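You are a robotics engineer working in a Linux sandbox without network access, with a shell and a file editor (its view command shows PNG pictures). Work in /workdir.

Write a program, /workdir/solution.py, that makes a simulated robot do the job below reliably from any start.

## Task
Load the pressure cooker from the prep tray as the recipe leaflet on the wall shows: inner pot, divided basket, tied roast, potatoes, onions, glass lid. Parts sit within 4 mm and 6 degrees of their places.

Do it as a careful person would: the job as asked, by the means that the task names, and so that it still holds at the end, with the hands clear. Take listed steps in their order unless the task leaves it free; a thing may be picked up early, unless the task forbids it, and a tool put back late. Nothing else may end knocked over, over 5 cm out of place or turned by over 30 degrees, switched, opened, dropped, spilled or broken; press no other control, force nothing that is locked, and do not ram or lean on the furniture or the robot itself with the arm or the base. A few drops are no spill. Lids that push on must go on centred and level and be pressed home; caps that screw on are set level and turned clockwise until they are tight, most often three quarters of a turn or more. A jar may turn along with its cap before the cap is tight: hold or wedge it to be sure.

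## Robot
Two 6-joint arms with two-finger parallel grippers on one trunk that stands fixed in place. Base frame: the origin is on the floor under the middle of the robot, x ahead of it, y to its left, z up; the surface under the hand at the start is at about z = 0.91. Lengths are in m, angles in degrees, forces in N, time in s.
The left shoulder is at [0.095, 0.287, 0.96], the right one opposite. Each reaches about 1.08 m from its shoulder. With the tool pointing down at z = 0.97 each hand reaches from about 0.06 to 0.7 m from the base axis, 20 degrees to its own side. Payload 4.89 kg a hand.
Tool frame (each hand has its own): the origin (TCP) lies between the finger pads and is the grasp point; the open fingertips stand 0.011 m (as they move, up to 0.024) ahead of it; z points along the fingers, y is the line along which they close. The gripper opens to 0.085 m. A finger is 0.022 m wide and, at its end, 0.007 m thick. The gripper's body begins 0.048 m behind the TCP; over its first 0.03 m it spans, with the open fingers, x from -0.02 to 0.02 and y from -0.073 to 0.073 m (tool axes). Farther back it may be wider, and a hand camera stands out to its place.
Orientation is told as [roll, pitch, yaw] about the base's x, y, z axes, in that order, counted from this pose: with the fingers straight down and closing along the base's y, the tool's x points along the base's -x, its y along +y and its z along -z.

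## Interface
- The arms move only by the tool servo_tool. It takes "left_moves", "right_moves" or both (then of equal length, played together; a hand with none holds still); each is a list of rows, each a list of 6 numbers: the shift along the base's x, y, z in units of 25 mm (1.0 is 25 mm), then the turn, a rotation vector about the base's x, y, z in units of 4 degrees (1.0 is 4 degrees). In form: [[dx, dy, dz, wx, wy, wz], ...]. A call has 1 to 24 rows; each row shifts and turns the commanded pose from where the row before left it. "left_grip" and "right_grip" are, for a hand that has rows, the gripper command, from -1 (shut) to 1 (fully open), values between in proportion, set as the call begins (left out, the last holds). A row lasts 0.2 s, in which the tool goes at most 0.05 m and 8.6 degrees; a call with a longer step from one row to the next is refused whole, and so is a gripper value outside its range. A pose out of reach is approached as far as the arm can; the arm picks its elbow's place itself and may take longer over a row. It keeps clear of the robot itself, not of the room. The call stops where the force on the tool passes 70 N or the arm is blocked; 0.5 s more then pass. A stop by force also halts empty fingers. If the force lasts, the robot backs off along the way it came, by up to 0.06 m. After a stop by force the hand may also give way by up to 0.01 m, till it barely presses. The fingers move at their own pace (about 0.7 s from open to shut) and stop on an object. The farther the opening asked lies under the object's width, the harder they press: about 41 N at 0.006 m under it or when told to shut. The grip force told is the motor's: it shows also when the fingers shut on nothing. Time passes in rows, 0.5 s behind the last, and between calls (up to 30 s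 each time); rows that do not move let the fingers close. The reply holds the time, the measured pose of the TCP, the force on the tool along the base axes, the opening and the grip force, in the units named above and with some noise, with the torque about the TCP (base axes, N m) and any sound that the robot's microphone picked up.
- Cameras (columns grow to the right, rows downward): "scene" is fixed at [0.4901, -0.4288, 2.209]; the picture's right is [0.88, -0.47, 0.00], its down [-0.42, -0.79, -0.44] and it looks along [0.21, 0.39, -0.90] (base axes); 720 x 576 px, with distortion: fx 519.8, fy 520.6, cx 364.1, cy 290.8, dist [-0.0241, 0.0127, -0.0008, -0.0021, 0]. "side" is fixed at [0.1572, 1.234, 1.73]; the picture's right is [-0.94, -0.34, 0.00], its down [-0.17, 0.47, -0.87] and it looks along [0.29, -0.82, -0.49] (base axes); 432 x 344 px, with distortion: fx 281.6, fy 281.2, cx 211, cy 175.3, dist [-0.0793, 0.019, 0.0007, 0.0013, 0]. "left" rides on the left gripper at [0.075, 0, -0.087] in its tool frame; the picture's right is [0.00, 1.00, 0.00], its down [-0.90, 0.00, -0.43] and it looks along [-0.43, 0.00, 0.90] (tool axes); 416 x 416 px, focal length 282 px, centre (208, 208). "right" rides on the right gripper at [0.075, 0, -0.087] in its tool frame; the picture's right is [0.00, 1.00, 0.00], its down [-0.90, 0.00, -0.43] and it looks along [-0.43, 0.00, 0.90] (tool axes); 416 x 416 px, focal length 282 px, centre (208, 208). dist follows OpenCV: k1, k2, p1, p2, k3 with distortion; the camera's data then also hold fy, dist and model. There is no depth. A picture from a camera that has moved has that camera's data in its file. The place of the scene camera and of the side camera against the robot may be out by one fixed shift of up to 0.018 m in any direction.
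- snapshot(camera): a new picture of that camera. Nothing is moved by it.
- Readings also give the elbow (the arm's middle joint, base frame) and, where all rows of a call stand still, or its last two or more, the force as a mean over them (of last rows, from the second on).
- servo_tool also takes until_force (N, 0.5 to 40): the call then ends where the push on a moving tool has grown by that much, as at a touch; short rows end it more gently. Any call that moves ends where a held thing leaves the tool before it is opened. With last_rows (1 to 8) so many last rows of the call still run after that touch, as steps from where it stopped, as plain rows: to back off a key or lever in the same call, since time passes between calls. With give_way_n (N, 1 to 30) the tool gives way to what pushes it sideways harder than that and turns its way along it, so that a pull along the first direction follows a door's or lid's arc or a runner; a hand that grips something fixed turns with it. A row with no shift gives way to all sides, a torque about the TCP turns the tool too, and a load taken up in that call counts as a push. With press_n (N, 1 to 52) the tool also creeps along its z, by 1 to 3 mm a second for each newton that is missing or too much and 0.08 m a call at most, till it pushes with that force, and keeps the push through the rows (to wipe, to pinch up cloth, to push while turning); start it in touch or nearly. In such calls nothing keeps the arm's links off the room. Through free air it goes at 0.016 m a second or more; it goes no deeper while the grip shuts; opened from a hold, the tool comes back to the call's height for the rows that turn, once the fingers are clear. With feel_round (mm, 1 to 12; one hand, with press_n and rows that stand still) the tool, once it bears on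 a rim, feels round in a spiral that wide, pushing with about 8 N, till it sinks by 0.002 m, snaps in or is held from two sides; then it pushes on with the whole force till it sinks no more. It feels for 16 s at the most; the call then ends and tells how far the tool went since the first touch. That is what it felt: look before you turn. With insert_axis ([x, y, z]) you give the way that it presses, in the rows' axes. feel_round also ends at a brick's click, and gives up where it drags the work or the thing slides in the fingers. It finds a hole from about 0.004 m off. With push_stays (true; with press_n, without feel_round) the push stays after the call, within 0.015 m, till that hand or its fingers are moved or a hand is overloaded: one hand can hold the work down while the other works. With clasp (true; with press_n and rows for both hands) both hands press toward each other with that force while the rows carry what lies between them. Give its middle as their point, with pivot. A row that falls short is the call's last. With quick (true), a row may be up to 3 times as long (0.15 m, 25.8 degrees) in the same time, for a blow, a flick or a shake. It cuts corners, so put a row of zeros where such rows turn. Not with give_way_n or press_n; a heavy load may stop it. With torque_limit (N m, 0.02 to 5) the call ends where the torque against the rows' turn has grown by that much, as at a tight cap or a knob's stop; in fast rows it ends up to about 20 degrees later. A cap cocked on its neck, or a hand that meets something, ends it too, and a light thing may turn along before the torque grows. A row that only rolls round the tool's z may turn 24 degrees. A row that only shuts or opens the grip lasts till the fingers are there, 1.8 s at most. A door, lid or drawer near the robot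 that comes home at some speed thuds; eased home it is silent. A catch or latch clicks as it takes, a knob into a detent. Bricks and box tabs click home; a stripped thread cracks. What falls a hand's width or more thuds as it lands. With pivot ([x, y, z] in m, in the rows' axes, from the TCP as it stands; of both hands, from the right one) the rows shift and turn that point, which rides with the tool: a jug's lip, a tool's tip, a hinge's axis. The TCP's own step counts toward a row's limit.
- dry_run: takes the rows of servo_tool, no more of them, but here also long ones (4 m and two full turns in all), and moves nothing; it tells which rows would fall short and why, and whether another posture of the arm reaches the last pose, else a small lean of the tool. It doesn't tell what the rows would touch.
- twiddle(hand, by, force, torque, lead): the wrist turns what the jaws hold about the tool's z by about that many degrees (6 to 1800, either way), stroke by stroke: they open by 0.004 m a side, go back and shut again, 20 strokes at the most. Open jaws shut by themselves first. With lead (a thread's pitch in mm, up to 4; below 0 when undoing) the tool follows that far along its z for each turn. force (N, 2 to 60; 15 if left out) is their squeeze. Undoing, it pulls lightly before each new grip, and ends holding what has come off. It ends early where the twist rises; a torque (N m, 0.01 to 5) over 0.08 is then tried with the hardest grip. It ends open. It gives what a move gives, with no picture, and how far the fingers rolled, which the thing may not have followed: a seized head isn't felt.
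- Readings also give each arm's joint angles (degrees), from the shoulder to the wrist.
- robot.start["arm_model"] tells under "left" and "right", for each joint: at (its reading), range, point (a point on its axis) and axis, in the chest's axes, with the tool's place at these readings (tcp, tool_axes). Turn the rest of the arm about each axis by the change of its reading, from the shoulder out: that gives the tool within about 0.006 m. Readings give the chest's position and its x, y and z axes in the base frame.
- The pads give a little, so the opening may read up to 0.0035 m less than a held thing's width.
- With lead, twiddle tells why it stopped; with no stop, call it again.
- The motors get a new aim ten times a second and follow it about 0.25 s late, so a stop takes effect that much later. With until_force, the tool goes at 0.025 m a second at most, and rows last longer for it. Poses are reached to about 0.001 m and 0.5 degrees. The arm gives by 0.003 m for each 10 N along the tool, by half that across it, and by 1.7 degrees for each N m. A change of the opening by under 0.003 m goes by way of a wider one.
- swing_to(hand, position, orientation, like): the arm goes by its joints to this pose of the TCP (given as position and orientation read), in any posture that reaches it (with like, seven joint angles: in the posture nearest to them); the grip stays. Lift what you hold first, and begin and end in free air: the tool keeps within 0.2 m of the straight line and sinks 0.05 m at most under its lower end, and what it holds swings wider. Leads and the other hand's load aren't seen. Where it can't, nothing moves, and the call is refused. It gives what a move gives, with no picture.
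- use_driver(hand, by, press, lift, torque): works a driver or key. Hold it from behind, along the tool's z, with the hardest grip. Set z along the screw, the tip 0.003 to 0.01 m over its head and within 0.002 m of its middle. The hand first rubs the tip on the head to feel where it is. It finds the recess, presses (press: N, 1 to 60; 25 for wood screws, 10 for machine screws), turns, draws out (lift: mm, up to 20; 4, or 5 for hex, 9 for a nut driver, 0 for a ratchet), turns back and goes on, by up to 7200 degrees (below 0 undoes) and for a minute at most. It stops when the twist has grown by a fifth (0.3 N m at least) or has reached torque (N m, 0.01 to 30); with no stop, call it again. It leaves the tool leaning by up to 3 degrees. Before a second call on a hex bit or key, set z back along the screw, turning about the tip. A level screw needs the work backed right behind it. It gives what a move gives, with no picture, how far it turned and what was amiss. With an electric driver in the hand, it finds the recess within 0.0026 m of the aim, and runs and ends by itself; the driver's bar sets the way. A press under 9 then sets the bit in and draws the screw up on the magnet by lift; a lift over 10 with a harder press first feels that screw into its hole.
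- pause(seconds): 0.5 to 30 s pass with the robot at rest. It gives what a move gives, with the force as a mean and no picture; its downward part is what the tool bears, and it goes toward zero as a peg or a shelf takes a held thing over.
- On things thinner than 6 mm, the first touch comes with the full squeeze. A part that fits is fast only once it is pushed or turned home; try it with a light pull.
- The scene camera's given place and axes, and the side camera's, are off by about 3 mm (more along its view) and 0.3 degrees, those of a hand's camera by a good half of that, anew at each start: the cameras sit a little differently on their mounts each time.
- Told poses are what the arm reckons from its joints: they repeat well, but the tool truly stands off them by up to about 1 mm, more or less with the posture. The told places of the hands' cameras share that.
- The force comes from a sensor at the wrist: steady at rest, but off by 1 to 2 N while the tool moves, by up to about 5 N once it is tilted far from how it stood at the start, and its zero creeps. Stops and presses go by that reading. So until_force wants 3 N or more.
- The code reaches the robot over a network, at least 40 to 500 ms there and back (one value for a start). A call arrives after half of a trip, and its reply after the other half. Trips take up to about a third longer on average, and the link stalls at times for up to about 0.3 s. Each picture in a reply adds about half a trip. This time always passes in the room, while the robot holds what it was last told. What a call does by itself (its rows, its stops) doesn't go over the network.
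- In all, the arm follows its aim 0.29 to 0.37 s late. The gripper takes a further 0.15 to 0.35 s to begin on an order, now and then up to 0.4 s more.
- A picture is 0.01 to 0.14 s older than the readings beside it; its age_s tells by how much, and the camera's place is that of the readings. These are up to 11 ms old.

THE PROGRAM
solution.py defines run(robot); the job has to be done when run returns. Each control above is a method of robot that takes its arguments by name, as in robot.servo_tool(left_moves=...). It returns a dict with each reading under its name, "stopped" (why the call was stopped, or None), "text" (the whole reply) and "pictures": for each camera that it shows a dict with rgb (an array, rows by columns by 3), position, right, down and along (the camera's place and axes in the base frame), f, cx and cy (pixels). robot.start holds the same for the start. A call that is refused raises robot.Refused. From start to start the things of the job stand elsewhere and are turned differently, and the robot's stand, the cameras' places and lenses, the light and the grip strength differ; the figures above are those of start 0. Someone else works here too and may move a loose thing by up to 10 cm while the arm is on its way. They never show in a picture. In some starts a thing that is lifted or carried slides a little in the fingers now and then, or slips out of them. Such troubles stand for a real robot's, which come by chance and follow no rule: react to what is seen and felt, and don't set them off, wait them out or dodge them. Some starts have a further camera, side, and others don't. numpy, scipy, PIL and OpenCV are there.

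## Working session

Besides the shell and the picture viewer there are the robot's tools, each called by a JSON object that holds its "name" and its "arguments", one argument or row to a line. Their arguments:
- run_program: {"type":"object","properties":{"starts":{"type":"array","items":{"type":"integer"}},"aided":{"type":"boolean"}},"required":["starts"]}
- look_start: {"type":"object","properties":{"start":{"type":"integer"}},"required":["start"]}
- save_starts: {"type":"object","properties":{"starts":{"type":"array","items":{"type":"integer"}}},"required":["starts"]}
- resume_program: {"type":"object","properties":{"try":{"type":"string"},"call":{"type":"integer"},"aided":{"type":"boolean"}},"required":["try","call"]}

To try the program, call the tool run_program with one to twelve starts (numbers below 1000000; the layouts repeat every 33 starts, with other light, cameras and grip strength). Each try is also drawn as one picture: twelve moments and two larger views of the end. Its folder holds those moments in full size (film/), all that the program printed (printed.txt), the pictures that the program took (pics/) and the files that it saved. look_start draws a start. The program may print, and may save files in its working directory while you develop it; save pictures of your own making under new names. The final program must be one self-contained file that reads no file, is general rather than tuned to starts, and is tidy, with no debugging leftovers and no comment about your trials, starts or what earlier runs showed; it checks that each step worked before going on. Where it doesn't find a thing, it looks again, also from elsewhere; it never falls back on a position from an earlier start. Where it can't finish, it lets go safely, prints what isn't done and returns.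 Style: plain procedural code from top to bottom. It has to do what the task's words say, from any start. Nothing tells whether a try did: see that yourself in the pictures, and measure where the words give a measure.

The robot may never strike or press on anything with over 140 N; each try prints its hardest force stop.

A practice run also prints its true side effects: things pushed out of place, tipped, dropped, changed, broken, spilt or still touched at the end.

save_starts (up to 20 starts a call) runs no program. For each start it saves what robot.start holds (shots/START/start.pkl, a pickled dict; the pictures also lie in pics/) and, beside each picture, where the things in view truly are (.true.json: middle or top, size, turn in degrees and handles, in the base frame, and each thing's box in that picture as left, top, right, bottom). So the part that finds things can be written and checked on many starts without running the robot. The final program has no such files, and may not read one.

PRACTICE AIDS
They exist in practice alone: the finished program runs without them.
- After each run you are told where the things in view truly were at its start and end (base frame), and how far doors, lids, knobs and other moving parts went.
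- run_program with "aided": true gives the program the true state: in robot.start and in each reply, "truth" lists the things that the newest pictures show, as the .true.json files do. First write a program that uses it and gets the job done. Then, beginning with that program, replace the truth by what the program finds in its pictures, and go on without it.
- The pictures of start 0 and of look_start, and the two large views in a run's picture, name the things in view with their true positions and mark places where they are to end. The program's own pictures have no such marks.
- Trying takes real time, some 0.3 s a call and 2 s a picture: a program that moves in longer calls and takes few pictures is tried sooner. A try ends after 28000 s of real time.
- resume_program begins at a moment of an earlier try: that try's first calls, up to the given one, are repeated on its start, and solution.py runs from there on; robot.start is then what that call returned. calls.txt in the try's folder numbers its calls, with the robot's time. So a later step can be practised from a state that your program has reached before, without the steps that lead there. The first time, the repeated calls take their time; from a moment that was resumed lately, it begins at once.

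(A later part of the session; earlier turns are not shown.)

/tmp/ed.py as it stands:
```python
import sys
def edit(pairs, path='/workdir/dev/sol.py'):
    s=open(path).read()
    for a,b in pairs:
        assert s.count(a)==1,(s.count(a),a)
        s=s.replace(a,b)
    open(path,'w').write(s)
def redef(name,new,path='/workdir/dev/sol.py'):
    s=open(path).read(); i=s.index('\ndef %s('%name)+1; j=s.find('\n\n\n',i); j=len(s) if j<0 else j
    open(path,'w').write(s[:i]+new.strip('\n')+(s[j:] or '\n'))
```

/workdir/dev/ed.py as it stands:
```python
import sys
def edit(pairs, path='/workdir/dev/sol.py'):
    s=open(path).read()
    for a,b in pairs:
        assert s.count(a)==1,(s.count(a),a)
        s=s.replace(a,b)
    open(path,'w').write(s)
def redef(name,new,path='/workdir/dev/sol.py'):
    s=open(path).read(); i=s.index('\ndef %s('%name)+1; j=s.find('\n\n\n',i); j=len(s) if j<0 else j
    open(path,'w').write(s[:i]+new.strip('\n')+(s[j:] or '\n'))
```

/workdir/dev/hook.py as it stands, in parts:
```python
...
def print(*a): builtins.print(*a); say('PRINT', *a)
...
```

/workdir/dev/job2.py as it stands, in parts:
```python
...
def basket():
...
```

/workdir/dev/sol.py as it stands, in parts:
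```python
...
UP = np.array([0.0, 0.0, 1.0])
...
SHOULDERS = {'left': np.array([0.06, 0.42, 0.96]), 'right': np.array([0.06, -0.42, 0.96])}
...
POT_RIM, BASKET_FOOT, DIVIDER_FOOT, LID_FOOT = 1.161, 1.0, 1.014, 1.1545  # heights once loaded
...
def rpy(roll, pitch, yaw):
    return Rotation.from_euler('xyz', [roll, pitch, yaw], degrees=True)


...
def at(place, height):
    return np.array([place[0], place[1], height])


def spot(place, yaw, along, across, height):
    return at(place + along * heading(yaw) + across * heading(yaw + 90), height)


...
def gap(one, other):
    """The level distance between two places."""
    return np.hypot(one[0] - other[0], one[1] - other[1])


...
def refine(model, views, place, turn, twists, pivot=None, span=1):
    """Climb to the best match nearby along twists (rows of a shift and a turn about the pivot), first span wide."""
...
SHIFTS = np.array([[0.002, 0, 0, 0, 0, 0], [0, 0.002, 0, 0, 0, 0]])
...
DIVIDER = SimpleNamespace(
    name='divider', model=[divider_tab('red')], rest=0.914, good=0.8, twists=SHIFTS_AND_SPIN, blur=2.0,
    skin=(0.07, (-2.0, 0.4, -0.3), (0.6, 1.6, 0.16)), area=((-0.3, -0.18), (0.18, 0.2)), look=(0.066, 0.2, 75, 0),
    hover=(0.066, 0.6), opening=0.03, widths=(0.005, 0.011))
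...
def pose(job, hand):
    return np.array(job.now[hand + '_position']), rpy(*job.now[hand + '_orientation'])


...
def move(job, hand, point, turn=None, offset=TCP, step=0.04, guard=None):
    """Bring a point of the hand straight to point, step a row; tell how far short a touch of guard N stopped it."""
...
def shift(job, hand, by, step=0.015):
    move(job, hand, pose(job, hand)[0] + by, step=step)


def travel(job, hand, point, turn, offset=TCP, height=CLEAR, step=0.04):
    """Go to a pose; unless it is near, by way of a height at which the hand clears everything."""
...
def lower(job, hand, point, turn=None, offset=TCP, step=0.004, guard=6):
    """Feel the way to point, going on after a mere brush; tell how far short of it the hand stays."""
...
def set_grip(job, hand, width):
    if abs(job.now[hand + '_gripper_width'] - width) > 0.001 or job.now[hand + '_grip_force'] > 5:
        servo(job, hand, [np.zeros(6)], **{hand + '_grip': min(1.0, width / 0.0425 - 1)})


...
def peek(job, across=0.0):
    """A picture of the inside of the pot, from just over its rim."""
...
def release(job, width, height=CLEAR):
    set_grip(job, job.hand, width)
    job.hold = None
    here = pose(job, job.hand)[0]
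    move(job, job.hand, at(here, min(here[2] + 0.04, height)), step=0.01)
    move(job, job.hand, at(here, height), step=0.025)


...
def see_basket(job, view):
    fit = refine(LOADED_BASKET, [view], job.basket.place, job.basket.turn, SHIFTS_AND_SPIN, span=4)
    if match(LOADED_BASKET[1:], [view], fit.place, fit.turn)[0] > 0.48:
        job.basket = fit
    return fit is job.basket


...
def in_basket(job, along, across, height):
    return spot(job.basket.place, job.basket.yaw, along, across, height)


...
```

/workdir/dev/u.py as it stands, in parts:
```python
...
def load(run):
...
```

{"name": "resume_program", "arguments": {
  "try": "049_start675",
  "call": 117,
  "aided": true
}}

```text
start 675: the program ran to its end; ended at 341 s after 50 calls; force stops 0; side effects: none; picture: runs/052_start675/film.png
truly, at the start (base frame, m): inner pot middle [0.477, 0.756, 0.992], turned -83.0 degrees; roasting basket middle [0.465, 0.395, 0.979], turned -90.0 degrees; basket divider middle [0.465, 0.255, 0.955], turned -90.0 degrees; basket divider middle [0.465, 0.21, 0.955], turned -90.0 degrees; tied roast middle [0.465, 0.137, 0.942], turned 2.0 degrees; red potato middle [0.42, 0.053, 0.935], turned -90.0 degrees; white onion middle [0.389, -0.118, 0.932], turned 34.0 degrees; red potato middle [0.49, -0.169, 0.931], turned -37.0 degrees; white onion middle [0.524, -0.022, 0.936], turned 43.0 degrees; glass lid middle [0.755, 0.706, 0.935], turned -90.0 degrees; plus key middle [0.607, 0.371, 1.068], slid to -0.0 (shut 0.0, open 0.002); minus key middle [0.61, 0.459, 1.068], slid to -0.0 (shut 0.0, open 0.002); steam key middle [0.607, 0.379, 1.022], slid to -0.0 (shut 0.0, open 0.002); meat key middle [0.608, 0.415, 1.022], slid to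 -0.0 (shut 0.0, open 0.002); rice key middle [0.61, 0.451, 1.022], slid to -0.0 (shut 0.0, open 0.002); warm key middle [0.607, 0.379, 0.993], slid to -0.0 (shut 0.0, open 0.002)
truly, at the end (base frame, m): inner pot middle [0.765, 0.409, 1.078], turned -92.0 degrees; roasting basket middle [0.765, 0.409, 1.065], turned -91.0 degrees; basket divider middle [0.762, 0.445, 1.08], turned -89.0 degrees; basket divider middle [0.465, 0.21, 0.955], turned -90.0 degrees; tied roast middle [0.465, 0.137, 0.942], turned 2.0 degrees; red potato middle [0.42, 0.053, 0.935], turned -90.0 degrees; white onion middle [0.389, -0.118, 0.932], turned 34.0 degrees; red potato middle [0.49, -0.169, 0.931], turned -37.0 degrees; white onion middle [0.524, -0.022, 0.936], turned 43.0 degrees; glass lid middle [0.755, 0.706, 0.935], turned -90.0 degrees; pressure cooker middle [0.765, 0.41, 1.031], turned -92.0 degrees; rice key middle [0.61, 0.451, 1.022], slid to -0.0 (shut 0.0, open 0.002); meat key middle [0.608, 0.415, 1.022], slid to -0.0 (shut 0.0, open 0.002); steam key middle [0.607, 0.379, 1.022], slid to -0.0 (shut 0.0, open 0.002); sear key middle [0.61, 0.451, 0.993], slid to -0.0 (shut 0.0, open 0.002); slow key middle [0.608, 0.415, 0.993], slid to -0.0 (shut 0.0, open 0.002)
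truly, parts that move: plus key slides from 0 (shut) to 2 (open) mm: -0 at the start, -0 to -0 on the way, -0 at the end; minus key slides from 0 (shut) to 2 (open) mm: -0 at the start, -0 to -0 on the way, -0 at the end; steam key slides from 0 (shut) to 2 (open) mm: -0 at the start, -0 to -0 on the way, -0 at the end; meat key slides from 0 (shut) to 2 (open) mm: -0 at the start, -0 to -0 on the way, -0 at the end; rice key slides from 0 (shut) to 2 (open) mm: -0 at the start, -0 to -0 on the way, -0 at the end; warm key slides from 0 (shut) to 2 (open) mm: -0 at the start, -0 to -0 on the way, -0 at the end; sear key slides from 0 (shut) to 2 (open) mm: -0 at the start, -0 to -0 on the way, -0 at the end; slow key slides from 0 (shut) to 2 (open) mm: -0 at the start, -0 to -0 on the way, -0 at the end
[0.0, 0.2, -0.1] [-0.04, 0.03, -0.02]
  [0.4459, 1.1666] [-0.4, 0.7, 0.2] [-0.1, -0.02, 0.0]
  [0.4457, 1.1638] [-0.7, 0.3, 0.5] [-0.06, -0.08, -0.01]
  [0.4461, 1.1616] [-0.7, 0.5, 0.4] [-0.07, -0.06, -0.02]
  [0.4456, 1.1574] [-0.1, 0.3, 0.7] [-0.04, 0.02, -0.01]
  [0.4456, 1.1547] [-1.0, 0.9, 0.8] [-0.13, -0.13, -0.01]
  [0.4462, 1.1522] [0.0, 0.7, 0.8] [-0.12, 0.04, -0.03]
  [0.4458, 1.1495] [-0.3, 0.5, 1.6] [-0.06, -0.13, -0.02]
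  [0.446, 1.147] [-1.9, 0.3, 4.8] [-0.06, -0.29, -0.02]
  [0.446, 1.1527] [-0.2, 0.7, 0.2] [-0.11, 0.01, -0.02]
  [0.445, 1.1678] [-0.6, 0.9, 0.4] [-0.13, -0.05, -0.04]
  [0.4442, 1.1634] [-0.6, 1.2, -0.1] [-0.15, -0.05, -0.02]
  [0.4441, 1.1616] [-0.5, 1.3, 0.4] [-0.17, -0.06, -0.03]
  [0.4453, 1.1577] [0.0, 1.2, 0.7] [-0.16, 0.03, -0.02]
  [0.4441, 1.1541] [-0.3, 1.5, 1.4] [-0.22, -0.03, -0.03]
  [0.4442, 1.1523] [-0.8, 0.6, 1.0] [-0.09, -0.09, -0.03]
  [0.4453, 1.1487] [-1.0, 0.3, 0.5] [-0.06, -0.12, 0.01]
  [0.4445, 1.1464] [-0.6, 1.3, 0.5] [-0.04, -0.01, -0.07]
  [0.4445, 1.1426] [-0.5, 0.7, 0.1] [-0.1, -0.05, -0.01]
  [0.4439, 1.14] [-0.6, 0.8, -0.8] [-0.18, -0.07, -0.04]
entered [0.7626, 0.4439, 1.14] [0.0, -0.5, -0.4] [-0.6, 0.8, -0.8] 0.0079 [([0.765, 0.409, 1.065], -91.0, 0), ([0.764, 0.444, 1.096], -90.0, 1)]
perched [0.7623, 0.4468, 1.1498] [-0.1, -0.1, -0.9] [-0.4, 0.3, 0.5] 0.0079 [([0.765, 0.409, 1.065], -91.0, 0), ([0.764, 0.447, 1.106], -91.0, 0)]
released [0.7612, 0.4468, 1.2203] [-0.1, -0.2, -0.9] [-0.8, 1.4, 1.3] 0.02 [([0.765, 0.409, 1.065], -91.0, 0), ([0.762, 0.445, 1.08], -89.0, 20)]
slid [0.7486, 0.4446, 1.2198] [-0.2, -0.6, -0.9] [-0.3, 0.7, 0.9] 0.0301 [([0.765, 0.409, 1.065], -91.0, 0), ([0.762, 0.445, 1.08], -89.0, 20)]
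slid [0.748, 0.4446, 1.2201] [-0.1, -0.1, -0.9] [-0.9, 0.2, 1.2] 0.0301 [([0.765, 0.409, 1.065], -91.0, 0), ([0.762, 0.445, 1.08], -89.0, 20)]
```

```bash
cd /workdir && cat > /tmp/e.py <<'EOF'
import sys; sys.path.insert(0,'dev')
from ed import edit, redef
edit([("""            push, lever = job.now['left_force'][2] - force, job.now['left_torque'][1] - torque
            if push > 4 or abs(lever) > 0.2:
""","""            if job.now['left_force'][2] > force + 2.6:
"""),("along += 0.0007 * np.sign(lever)","along += 0.0007 * np.sign(job.now['left_torque'][1] - torque)")])
EOF
python3 /tmp/e.py
cat > dev/x9.py <<'EOF'


def run(robot):
    job = SimpleNamespace(robot=robot, now=robot.start, hand='left', hold=SimpleNamespace(offset=np.array([0, 0, -0.0829])))
    job.turns = {hand: rpy(*job.now[hand + '_orientation']) for hand in SHOULDERS}
    def see(tag):
        t = robot.snapshot(camera='left')['truth']; t = t if isinstance(t, list) else t['things']; r = job.now
        out = [(x['centre'], x['yaw'], x['tilt']) for x in t if 'basket' in x['name'] and x['centre'][2] > 1]
        print(tag, r['left_position'], r['left_orientation'], r['left_force'], r['left_gripper_width'], out)
        return out[-1]
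    tcp = pose(job, 'left')[0]
    lower(job, 'left', at(tcp, 1.095)); shift(job, 'left', 0.001 * UP)
    release(job, 0.02); c, yaw, tilt = see('released')
    for by, pitch in (([-0.006, -0.0015, 0], 0), ([-0.004, 0, 0.004], 8), ([-0.004, 0, 0.008], 14)):
        if tilt < 3: break
        here = np.array(c) + [-0.011, 0, 0.042]; turn = rpy(0, -8, -2)
        travel(job, 'left', at(here, 1.2), turn); set_grip(job, 'left', 0.03)
        print(lower(job, 'left', here)); set_grip(job, 'left', 0); see('pinched')
        move(job, 'left', here + by, rpy(0, pitch - 8, -2), step=0.002); see('moved')
        release(job, 0.03); c, yaw, tilt = see('released')
EOF
cat dev/sol.py dev/x9.py > solution.py
```

```text
(no output)
```

{"name": "resume_program", "arguments": {
  "try": "049_start675",
  "call": 117,
  "aided": true
}}

```text
start 675: the program ran to its end; ended at 321 s after 29 calls; force stops 0; side effects: none; picture: runs/053_start675/film.png
truly, at the start (base frame, m): inner pot middle [0.477, 0.756, 0.992], turned -83.0 degrees; roasting basket middle [0.465, 0.395, 0.979], turned -90.0 degrees; basket divider middle [0.465, 0.255, 0.955], turned -90.0 degrees; basket divider middle [0.465, 0.21, 0.955], turned -90.0 degrees; tied roast middle [0.465, 0.137, 0.942], turned 2.0 degrees; red potato middle [0.42, 0.053, 0.935], turned -90.0 degrees; white onion middle [0.389, -0.118, 0.932], turned 34.0 degrees; red potato middle [0.49, -0.169, 0.931], turned -37.0 degrees; white onion middle [0.524, -0.022, 0.936], turned 43.0 degrees; glass lid middle [0.755, 0.706, 0.935], turned -90.0 degrees; plus key middle [0.607, 0.371, 1.068], slid to -0.0 (shut 0.0, open 0.002); minus key middle [0.61, 0.459, 1.068], slid to -0.0 (shut 0.0, open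 0.002); steam key middle [0.607, 0.379, 1.022], slid to -0.0 (shut 0.0, open 0.002); meat key middle [0.608, 0.415, 1.022], slid to -0.0 (shut 0.0, open 0.002); rice key middle [0.61, 0.451, 1.022], slid to -0.0 (shut 0.0, open 0.002); warm key middle [0.607, 0.379, 0.993], slid to -0.0 (shut 0.0, open 0.002)
truly, at the end (base frame, m): inner pot middle [0.764, 0.409, 1.078], turned -92.0 degrees; roasting basket middle [0.76, 0.41, 1.065], turned -92.0 degrees; basket divider middle [0.763, 0.445, 1.055], turned -92.0 degrees; basket divider middle [0.465, 0.21, 0.955], turned -90.0 degrees; tied roast middle [0.465, 0.137, 0.942], turned 2.0 degrees; red potato middle [0.42, 0.053, 0.935], turned -90.0 degrees; white onion middle [0.389, -0.118, 0.932], turned 34.0 degrees; red potato middle [0.49, -0.169, 0.931], turned -37.0 degrees; white onion middle [0.524, -0.022, 0.936], turned 43.0 degrees; glass lid middle [0.755, 0.706, 0.935], turned -90.0 degrees; pressure cooker middle [0.765, 0.41, 1.031], turned -92.0 degrees; rice key middle [0.61, 0.451, 1.022], slid to -0.0 (shut 0.0, open 0.002); meat key middle [0.608, 0.415, 1.022], slid to -0.0 (shut 0.0, open 0.002); steam key middle [0.607, 0.379, 1.022], slid to -0.0 (shut 0.0, open 0.002); sear key middle [0.61, 0.451, 0.993], slid to -0.0 (shut 0.0, open 0.002); slow key middle [0.608, 0.415, 0.993], slid to -0.0 (shut 0.0, open 0.002)
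truly, parts that move: plus key slides from 0 (shut) to 2 (open) mm: -0 at the start, -0 to -0 on the way, -0 at the end; minus key slides from 0 (shut) to 2 (open) mm: -0 at the start, -0 to -0 on the way, -0 at the end; steam key slides from 0 (shut) to 2 (open) mm: -0 at the start, -0 to -0 on the way, -0 at the end; meat key slides from 0 (shut) to 2 (open) mm: -0 at the start, -0 to -0 on the way, -0 at the end; rice key slides from 0 (shut) to 2 (open) mm: -0 at the start, -0 to -0 on the way, -0 at the end; warm key slides from 0 (shut) to 2 (open) mm: -0 at the start, -0 to -0 on the way, -0 at the end; sear key slides from 0 (shut) to 2 (open) mm: -0 at the start, -0 to -0 on the way, -0 at the end; slow key slides from 0 (shut) to 2 (open) mm: -0 at the start, -0 to -0 on the way, -0 at the end
released [0.7637, 0.4456, 1.2198] [-0.2, 0.2, -0.8] [0.0, 1.2, 1.1] 0.02 [([0.77, 0.409, 1.065], -92.0, 0), ([0.772, 0.446, 1.08], -90.0, 20)]
0.0
pinched [0.7609, 0.4462, 1.1223] [0.0, -7.9, -2.1] [-0.9, 1.7, 0.3] 0.0079 [([0.769, 0.41, 1.065], -92.0, 0), ([0.771, 0.446, 1.08], -92.0, 20)]
moved [0.7546, 0.4444, 1.1223] [0.2, -8.0, -1.7] [0.7, 1.8, 2.7] 0.0079 [([0.769, 0.41, 1.065], -91.0, 0), ([0.765, 0.444, 1.08], -92.0, 20)]
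released [0.7545, 0.4444, 1.2199] [-0.4, -7.7, -1.6] [-0.6, 0.8, 0.5] 0.0301 [([0.769, 0.41, 1.065], -91.0, 0), ([0.766, 0.444, 1.076], -91.0, 17)]
0.0
pinched [0.7553, 0.4441, 1.1185] [0.1, -8.2, -2.1] [-0.9, 1.7, 0.7] 0.0079 [([0.768, 0.41, 1.065], -92.0, 0), ([0.766, 0.444, 1.076], -92.0, 17)]
moved [0.7514, 0.4437, 1.1216] [0.1, -0.4, -2.0] [2.6, 0.9, -0.3] 0.0079 [([0.76, 0.41, 1.065], -92.0, 0), ([0.756, 0.444, 1.078], -92.0, 9)]
released [0.7499, 0.4437, 1.2199] [-0.4, -0.2, -2.0] [-0.3, 0.4, 0.8] 0.0301 [([0.76, 0.41, 1.065], -92.0, 0), ([0.763, 0.445, 1.055], -92.0, 0)]
```

```bash
cd /workdir && cat > /tmp/e.py <<'EOF'
import sys; sys.path.insert(0,'dev')
from ed import edit, redef
redef('divider_placed','''
def see_divider(job, side):
    """The fit of a divider in its guides, with the end (far 1, near -1, else 0) that is perched on the basket's rim."""
    view = peek(job)
    see_basket(job, view)
    for end, rise, slack in ((0, 0.0, 0.004), (1, 0.023, 0.009), (-1, 0.023, 0.009)):
        turn = job.basket.turn * rpy(0, -18 * end, 0)
        place = in_basket(job, 0, side * 0.035, DIVIDER_FOOT + rise + 0.041) - turn.apply(0.041 * UP)
        fit = refine(DIVIDER.model, [view], place, turn, SHIFTS, span=2)
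        if fit.score > DIVIDER.good and gap(fit.place, place) < slack:
            fit.end = end
            return fit
    return None


def divider_placed(job, side):
    """Whether the divider stands in its guides; if one end is perched, it is first tipped home by its tab."""
    for tries_left in range(3, -1, -1):
        fit, yaw = see_divider(job, side), job.basket.yaw
        if fit is None or not fit.end or not tries_left:
            return fit is not None and not fit.end
        tab = fit.place + fit.turn.apply(0.084 * UP)
        travel(job, 'left', at(tab, 1.2), rpy(0, -6 - 5 * fit.end, yaw))
        set_grip(job, 'left', DIVIDER.opening)
        lower(job, 'left', tab)
        set_grip(job, 'left', 0)
        eased = spot(tab, yaw, -0.005 * fit.end, -0.001 * side, tab[2] + 0.004)
        move(job, 'left', eased, rpy(0, -6 + 5 * fit.end, yaw), step=0.002)
        release(job, DIVIDER.opening)
''')
edit([("job.step, job.lifted, job.glance, looked = name, False, 0, False","job.lifted, job.glance, looked = False, 0, False")])
EOF
python3 /tmp/e.py; grep -n "job.step" dev/sol.py
cat > dev/x9.py <<'EOF'


def run(robot):
    job = SimpleNamespace(robot=robot, now=robot.start, hand='left', hold=SimpleNamespace(offset=np.array([0, 0, -0.0829])),
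                          mounts={'left': np.array(MOUNT)}, counter={'left': np.zeros(3)}, cooker=np.array([0.7658, 0.4102, 1.152]), yaw=-2.0, glance=0, flaws={})
    job.turns = {hand: rpy(*job.now[hand + '_orientation']) for hand in SHOULDERS}
    job.basket = SimpleNamespace(place=at(job.cooker, 1.0), turn=rpy(0, 0, -2), yaw=-2.0)
    def see(tag):
        t = robot.snapshot(camera='left')['truth']; t = t if isinstance(t, list) else t['things']; r = job.now
        out = [(x['centre'], x['yaw'], x['tilt']) for x in t if 'basket' in x['name'] and x['centre'][2] > 1]
        print(tag, r['left_position'], r['left_orientation'], r['left_force'], r['left_gripper_width'], out)
        return out[-1]
    global see_divider
    plain = see_divider
    def see_divider(*a):
        f = plain(*a); see('seen %s' % (f and (f.end, round(f.score, 2)),)); return f
    tcp = pose(job, 'left')[0]
    for by, yaw in (([0, 0, 0], -0.7), ([-0.003, 0.0, 0], -3.3)):
        move(job, 'left', tcp + by, rpy(0, 0, yaw), step=0.01)
        lower(job, 'left', at(tcp + by, 1.095)); shift(job, 'left', 0.001 * UP)
        release(job, 0.02)
        print('placed', divider_placed(job, 1))
        c = see('end')[0]
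        if yaw < -1: break
        travel(job, 'left', at(c, 1.2), rpy(0, 0, -2)); set_grip(job, 'left', 0.03); lower(job, 'left', at(c, 1.097)); set_grip(job, 'left', 0)
        move(job, 'left', at(c, 1.183), step=0.005); b = see('lifted'); tcp = at(c, 1.183) + [0, 0.0015, 0]
EOF
python3 -c "
import pickle; print('MOUNT =', pickle.load(open('/tmp/mount_049_start675.pkl','rb'))[0].tolist())" >> dev/x9.py
cat dev/sol.py dev/x9.py > solution.py
```

```text
(no output)
```

{"name": "resume_program", "arguments": {
  "try": "049_start675",
  "call": 117,
  "aided": true
}}

```text
start 675: the program ran to its end; ended at 393 s after 67 calls; force stops 0; side effects: none; picture: runs/054_start675/film.png
truly, at the start (base frame, m): inner pot middle [0.477, 0.756, 0.992], turned -83.0 degrees; roasting basket middle [0.465, 0.395, 0.979], turned -90.0 degrees; basket divider middle [0.465, 0.255, 0.955], turned -90.0 degrees; basket divider middle [0.465, 0.21, 0.955], turned -90.0 degrees; tied roast middle [0.465, 0.137, 0.942], turned 2.0 degrees; red potato middle [0.42, 0.053, 0.935], turned -90.0 degrees; white onion middle [0.389, -0.118, 0.932], turned 34.0 degrees; red potato middle [0.49, -0.169, 0.931], turned -37.0 degrees; white onion middle [0.524, -0.022, 0.936], turned 43.0 degrees; glass lid middle [0.755, 0.706, 0.935], turned -90.0 degrees; plus key middle [0.607, 0.371, 1.068], slid to -0.0 (shut 0.0, open 0.002); minus key middle [0.61, 0.459, 1.068], slid to -0.0 (shut 0.0, open 0.002); steam key middle [0.607, 0.379, 1.022], slid to -0.0 (shut 0.0, open 0.002); meat key middle [0.608, 0.415, 1.022], slid to -0.0 (shut 0.0, open 0.002); rice key middle [0.61, 0.451, 1.022], slid to -0.0 (shut 0.0, open 0.002); warm key middle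 [0.607, 0.379, 0.993], slid to -0.0 (shut 0.0, open 0.002)
truly, at the end (base frame, m): inner pot middle [0.764, 0.41, 1.078], turned -92.0 degrees; roasting basket middle [0.765, 0.411, 1.065], turned -92.0 degrees; basket divider middle [0.766, 0.446, 1.055], turned -92.0 degrees; basket divider middle [0.465, 0.21, 0.955], turned -90.0 degrees; tied roast middle [0.465, 0.137, 0.942], turned 2.0 degrees; red potato middle [0.42, 0.053, 0.935], turned -90.0 degrees; white onion middle [0.389, -0.118, 0.932], turned 34.0 degrees; red potato middle [0.49, -0.169, 0.931], turned -37.0 degrees; white onion middle [0.524, -0.022, 0.936], turned 43.0 degrees; glass lid middle [0.755, 0.706, 0.935], turned -90.0 degrees; pressure cooker middle [0.765, 0.41, 1.031], turned -92.0 degrees; meat key middle [0.608, 0.415, 1.022], slid to -0.0 (shut 0.0, open 0.002); steam key middle [0.607, 0.379, 1.022], slid to -0.0 (shut 0.0, open 0.002); rice key middle [0.61, 0.451, 1.022], slid to -0.0 (shut 0.0, open 0.002); slow key middle [0.608, 0.415, 0.993], slid to -0.0 (shut 0.0, open 0.002); warm key middle [0.607, 0.379, 0.993], slid to -0.0 (shut 0.0, open 0.002)
truly, parts that move: plus key slides from 0 (shut) to 2 (open) mm: -0 at the start, -0 to -0 on the way, -0 at the end; minus key slides from 0 (shut) to 2 (open) mm: -0 at the start, -0 to -0 on the way, -0 at the end; steam key slides from 0 (shut) to 2 (open) mm: -0 at the start, -0 to -0 on the way, -0 at the end; meat key slides from 0 (shut) to 2 (open) mm: -0 at the start, -0 to -0 on the way, -0 at the end; rice key slides from 0 (shut) to 2 (open) mm: -0 at the start, -0 to -0 on the way, -0 at the end; warm key slides from 0 (shut) to 2 (open) mm: -0 at the start, -0 to -0 on the way, -0 at the end; sear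 key slides from 0 (shut) to 2 (open) mm: -0 at the start, -0 to -0 on the way, -0 at the end; slow key slides from 0 (shut) to 2 (open) mm: -0 at the start, -0 to -0 on the way, -0 at the end
seen (1, np.float64(1.31)) [0.7555, 0.4106, 1.2192] [0.0, -0.3, -2.0] [-0.6, 1.2, 0.7] 0.0851 [([0.77, 0.409, 1.065], -92.0, 0), ([0.771, 0.445, 1.08], -91.0, 20)]
seen (0, np.float64(1.34)) [0.7559, 0.4107, 1.2201] [0.2, 0.3, -2.2] [-0.7, 0.7, 1.0] 0.0848 [([0.763, 0.411, 1.065], -92.0, 0), ([0.766, 0.446, 1.055], -92.0, 0)]
placed True
end [0.7559, 0.4107, 1.2201] [0.2, 0.3, -2.2] [-0.7, 0.7, 1.0] 0.0848 [([0.763, 0.411, 1.065], -92.0, 0), ([0.766, 0.446, 1.055], -92.0, 0)]
lifted [0.7656, 0.4463, 1.1827] [0.1, 0.2, -1.8] [-0.2, 0.1, 0.6] 0.0079 [([0.763, 0.411, 1.065], -92.0, 0), ([0.766, 0.446, 1.142], -92.0, 0)]
seen (-1, np.float64(1.28)) [0.7557, 0.4107, 1.2201] [-0.2, -0.1, -1.7] [-0.6, 0.7, 0.3] 0.0851 [([0.762, 0.411, 1.065], -92.0, 0), ([0.759, 0.447, 1.08], -92.0, 20)]
seen (0, np.float64(1.37)) [0.7563, 0.4096, 1.2195] [0.1, 0.1, -2.2] [-0.5, 0.4, 0.8] 0.0848 [([0.765, 0.411, 1.065], -92.0, 0), ([0.766, 0.446, 1.055], -92.0, 0)]
placed True
end [0.7563, 0.4096, 1.2195] [0.1, 0.1, -2.2] [-0.5, 0.4, 0.8] 0.0848 [([0.765, 0.411, 1.065], -92.0, 0), ([0.766, 0.446, 1.055], -92.0, 0)]
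```

```bash
cd /workdir && awk 'length>120{print FILENAME": "FNR}' dev/sol.py; python3 - <<'EOF'
import ast,re,collections
s=open('dev/sol.py').read(); t=ast.parse(s)
loads=collections.Counter(n.id for n in ast.walk(t) if isinstance(n,ast.Name) and isinstance(n.ctx,ast.Load))
defs=[n.name for n in t.body if isinstance(n,(ast.FunctionDef,ast.ClassDef))]+[x.id for n in t.body if isinstance(n,ast.Assign) for x in ast.walk(n) if isinstance(x,ast.Name) and isinstance(x.ctx,ast.Store)]
print('unused',[d for d in defs if not loads[d]])
import builtins
for f in t.body:
    if isinstance(f,ast.FunctionDef):
        st={n.id for n in ast.walk(f) if isinstance(n,ast.Name) and isinstance(n.ctx,ast.Store)}|{a.arg for n in ast.walk(f) if isinstance(n,ast.arguments) for a in n.args+([n.kwarg] if n.kwarg else [])+([n.vararg] if n.vararg else [])}|{n.name for n in ast.walk(f) if isinstance(n,(ast.FunctionDef,ast.ExceptHandler)) and n is not f and n.name}
        ld={n.id for n in ast.walk(f) if isinstance(n,ast.Name) and isinstance(n.ctx,ast.Load)}
        u=st-ld-{'_'}; und=ld-st-set(defs)-set(dir(builtins))-{'np','cv2','itertools','SimpleNamespace','Rotation'}
        if u or und: print(f.name,u,und)
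EOF
cp dev/sol.py solution.py; cp dev/sol.py dev/sol_055.py; wc -l solution.py
```

```text
unused ['run']
1171 solution.py
```

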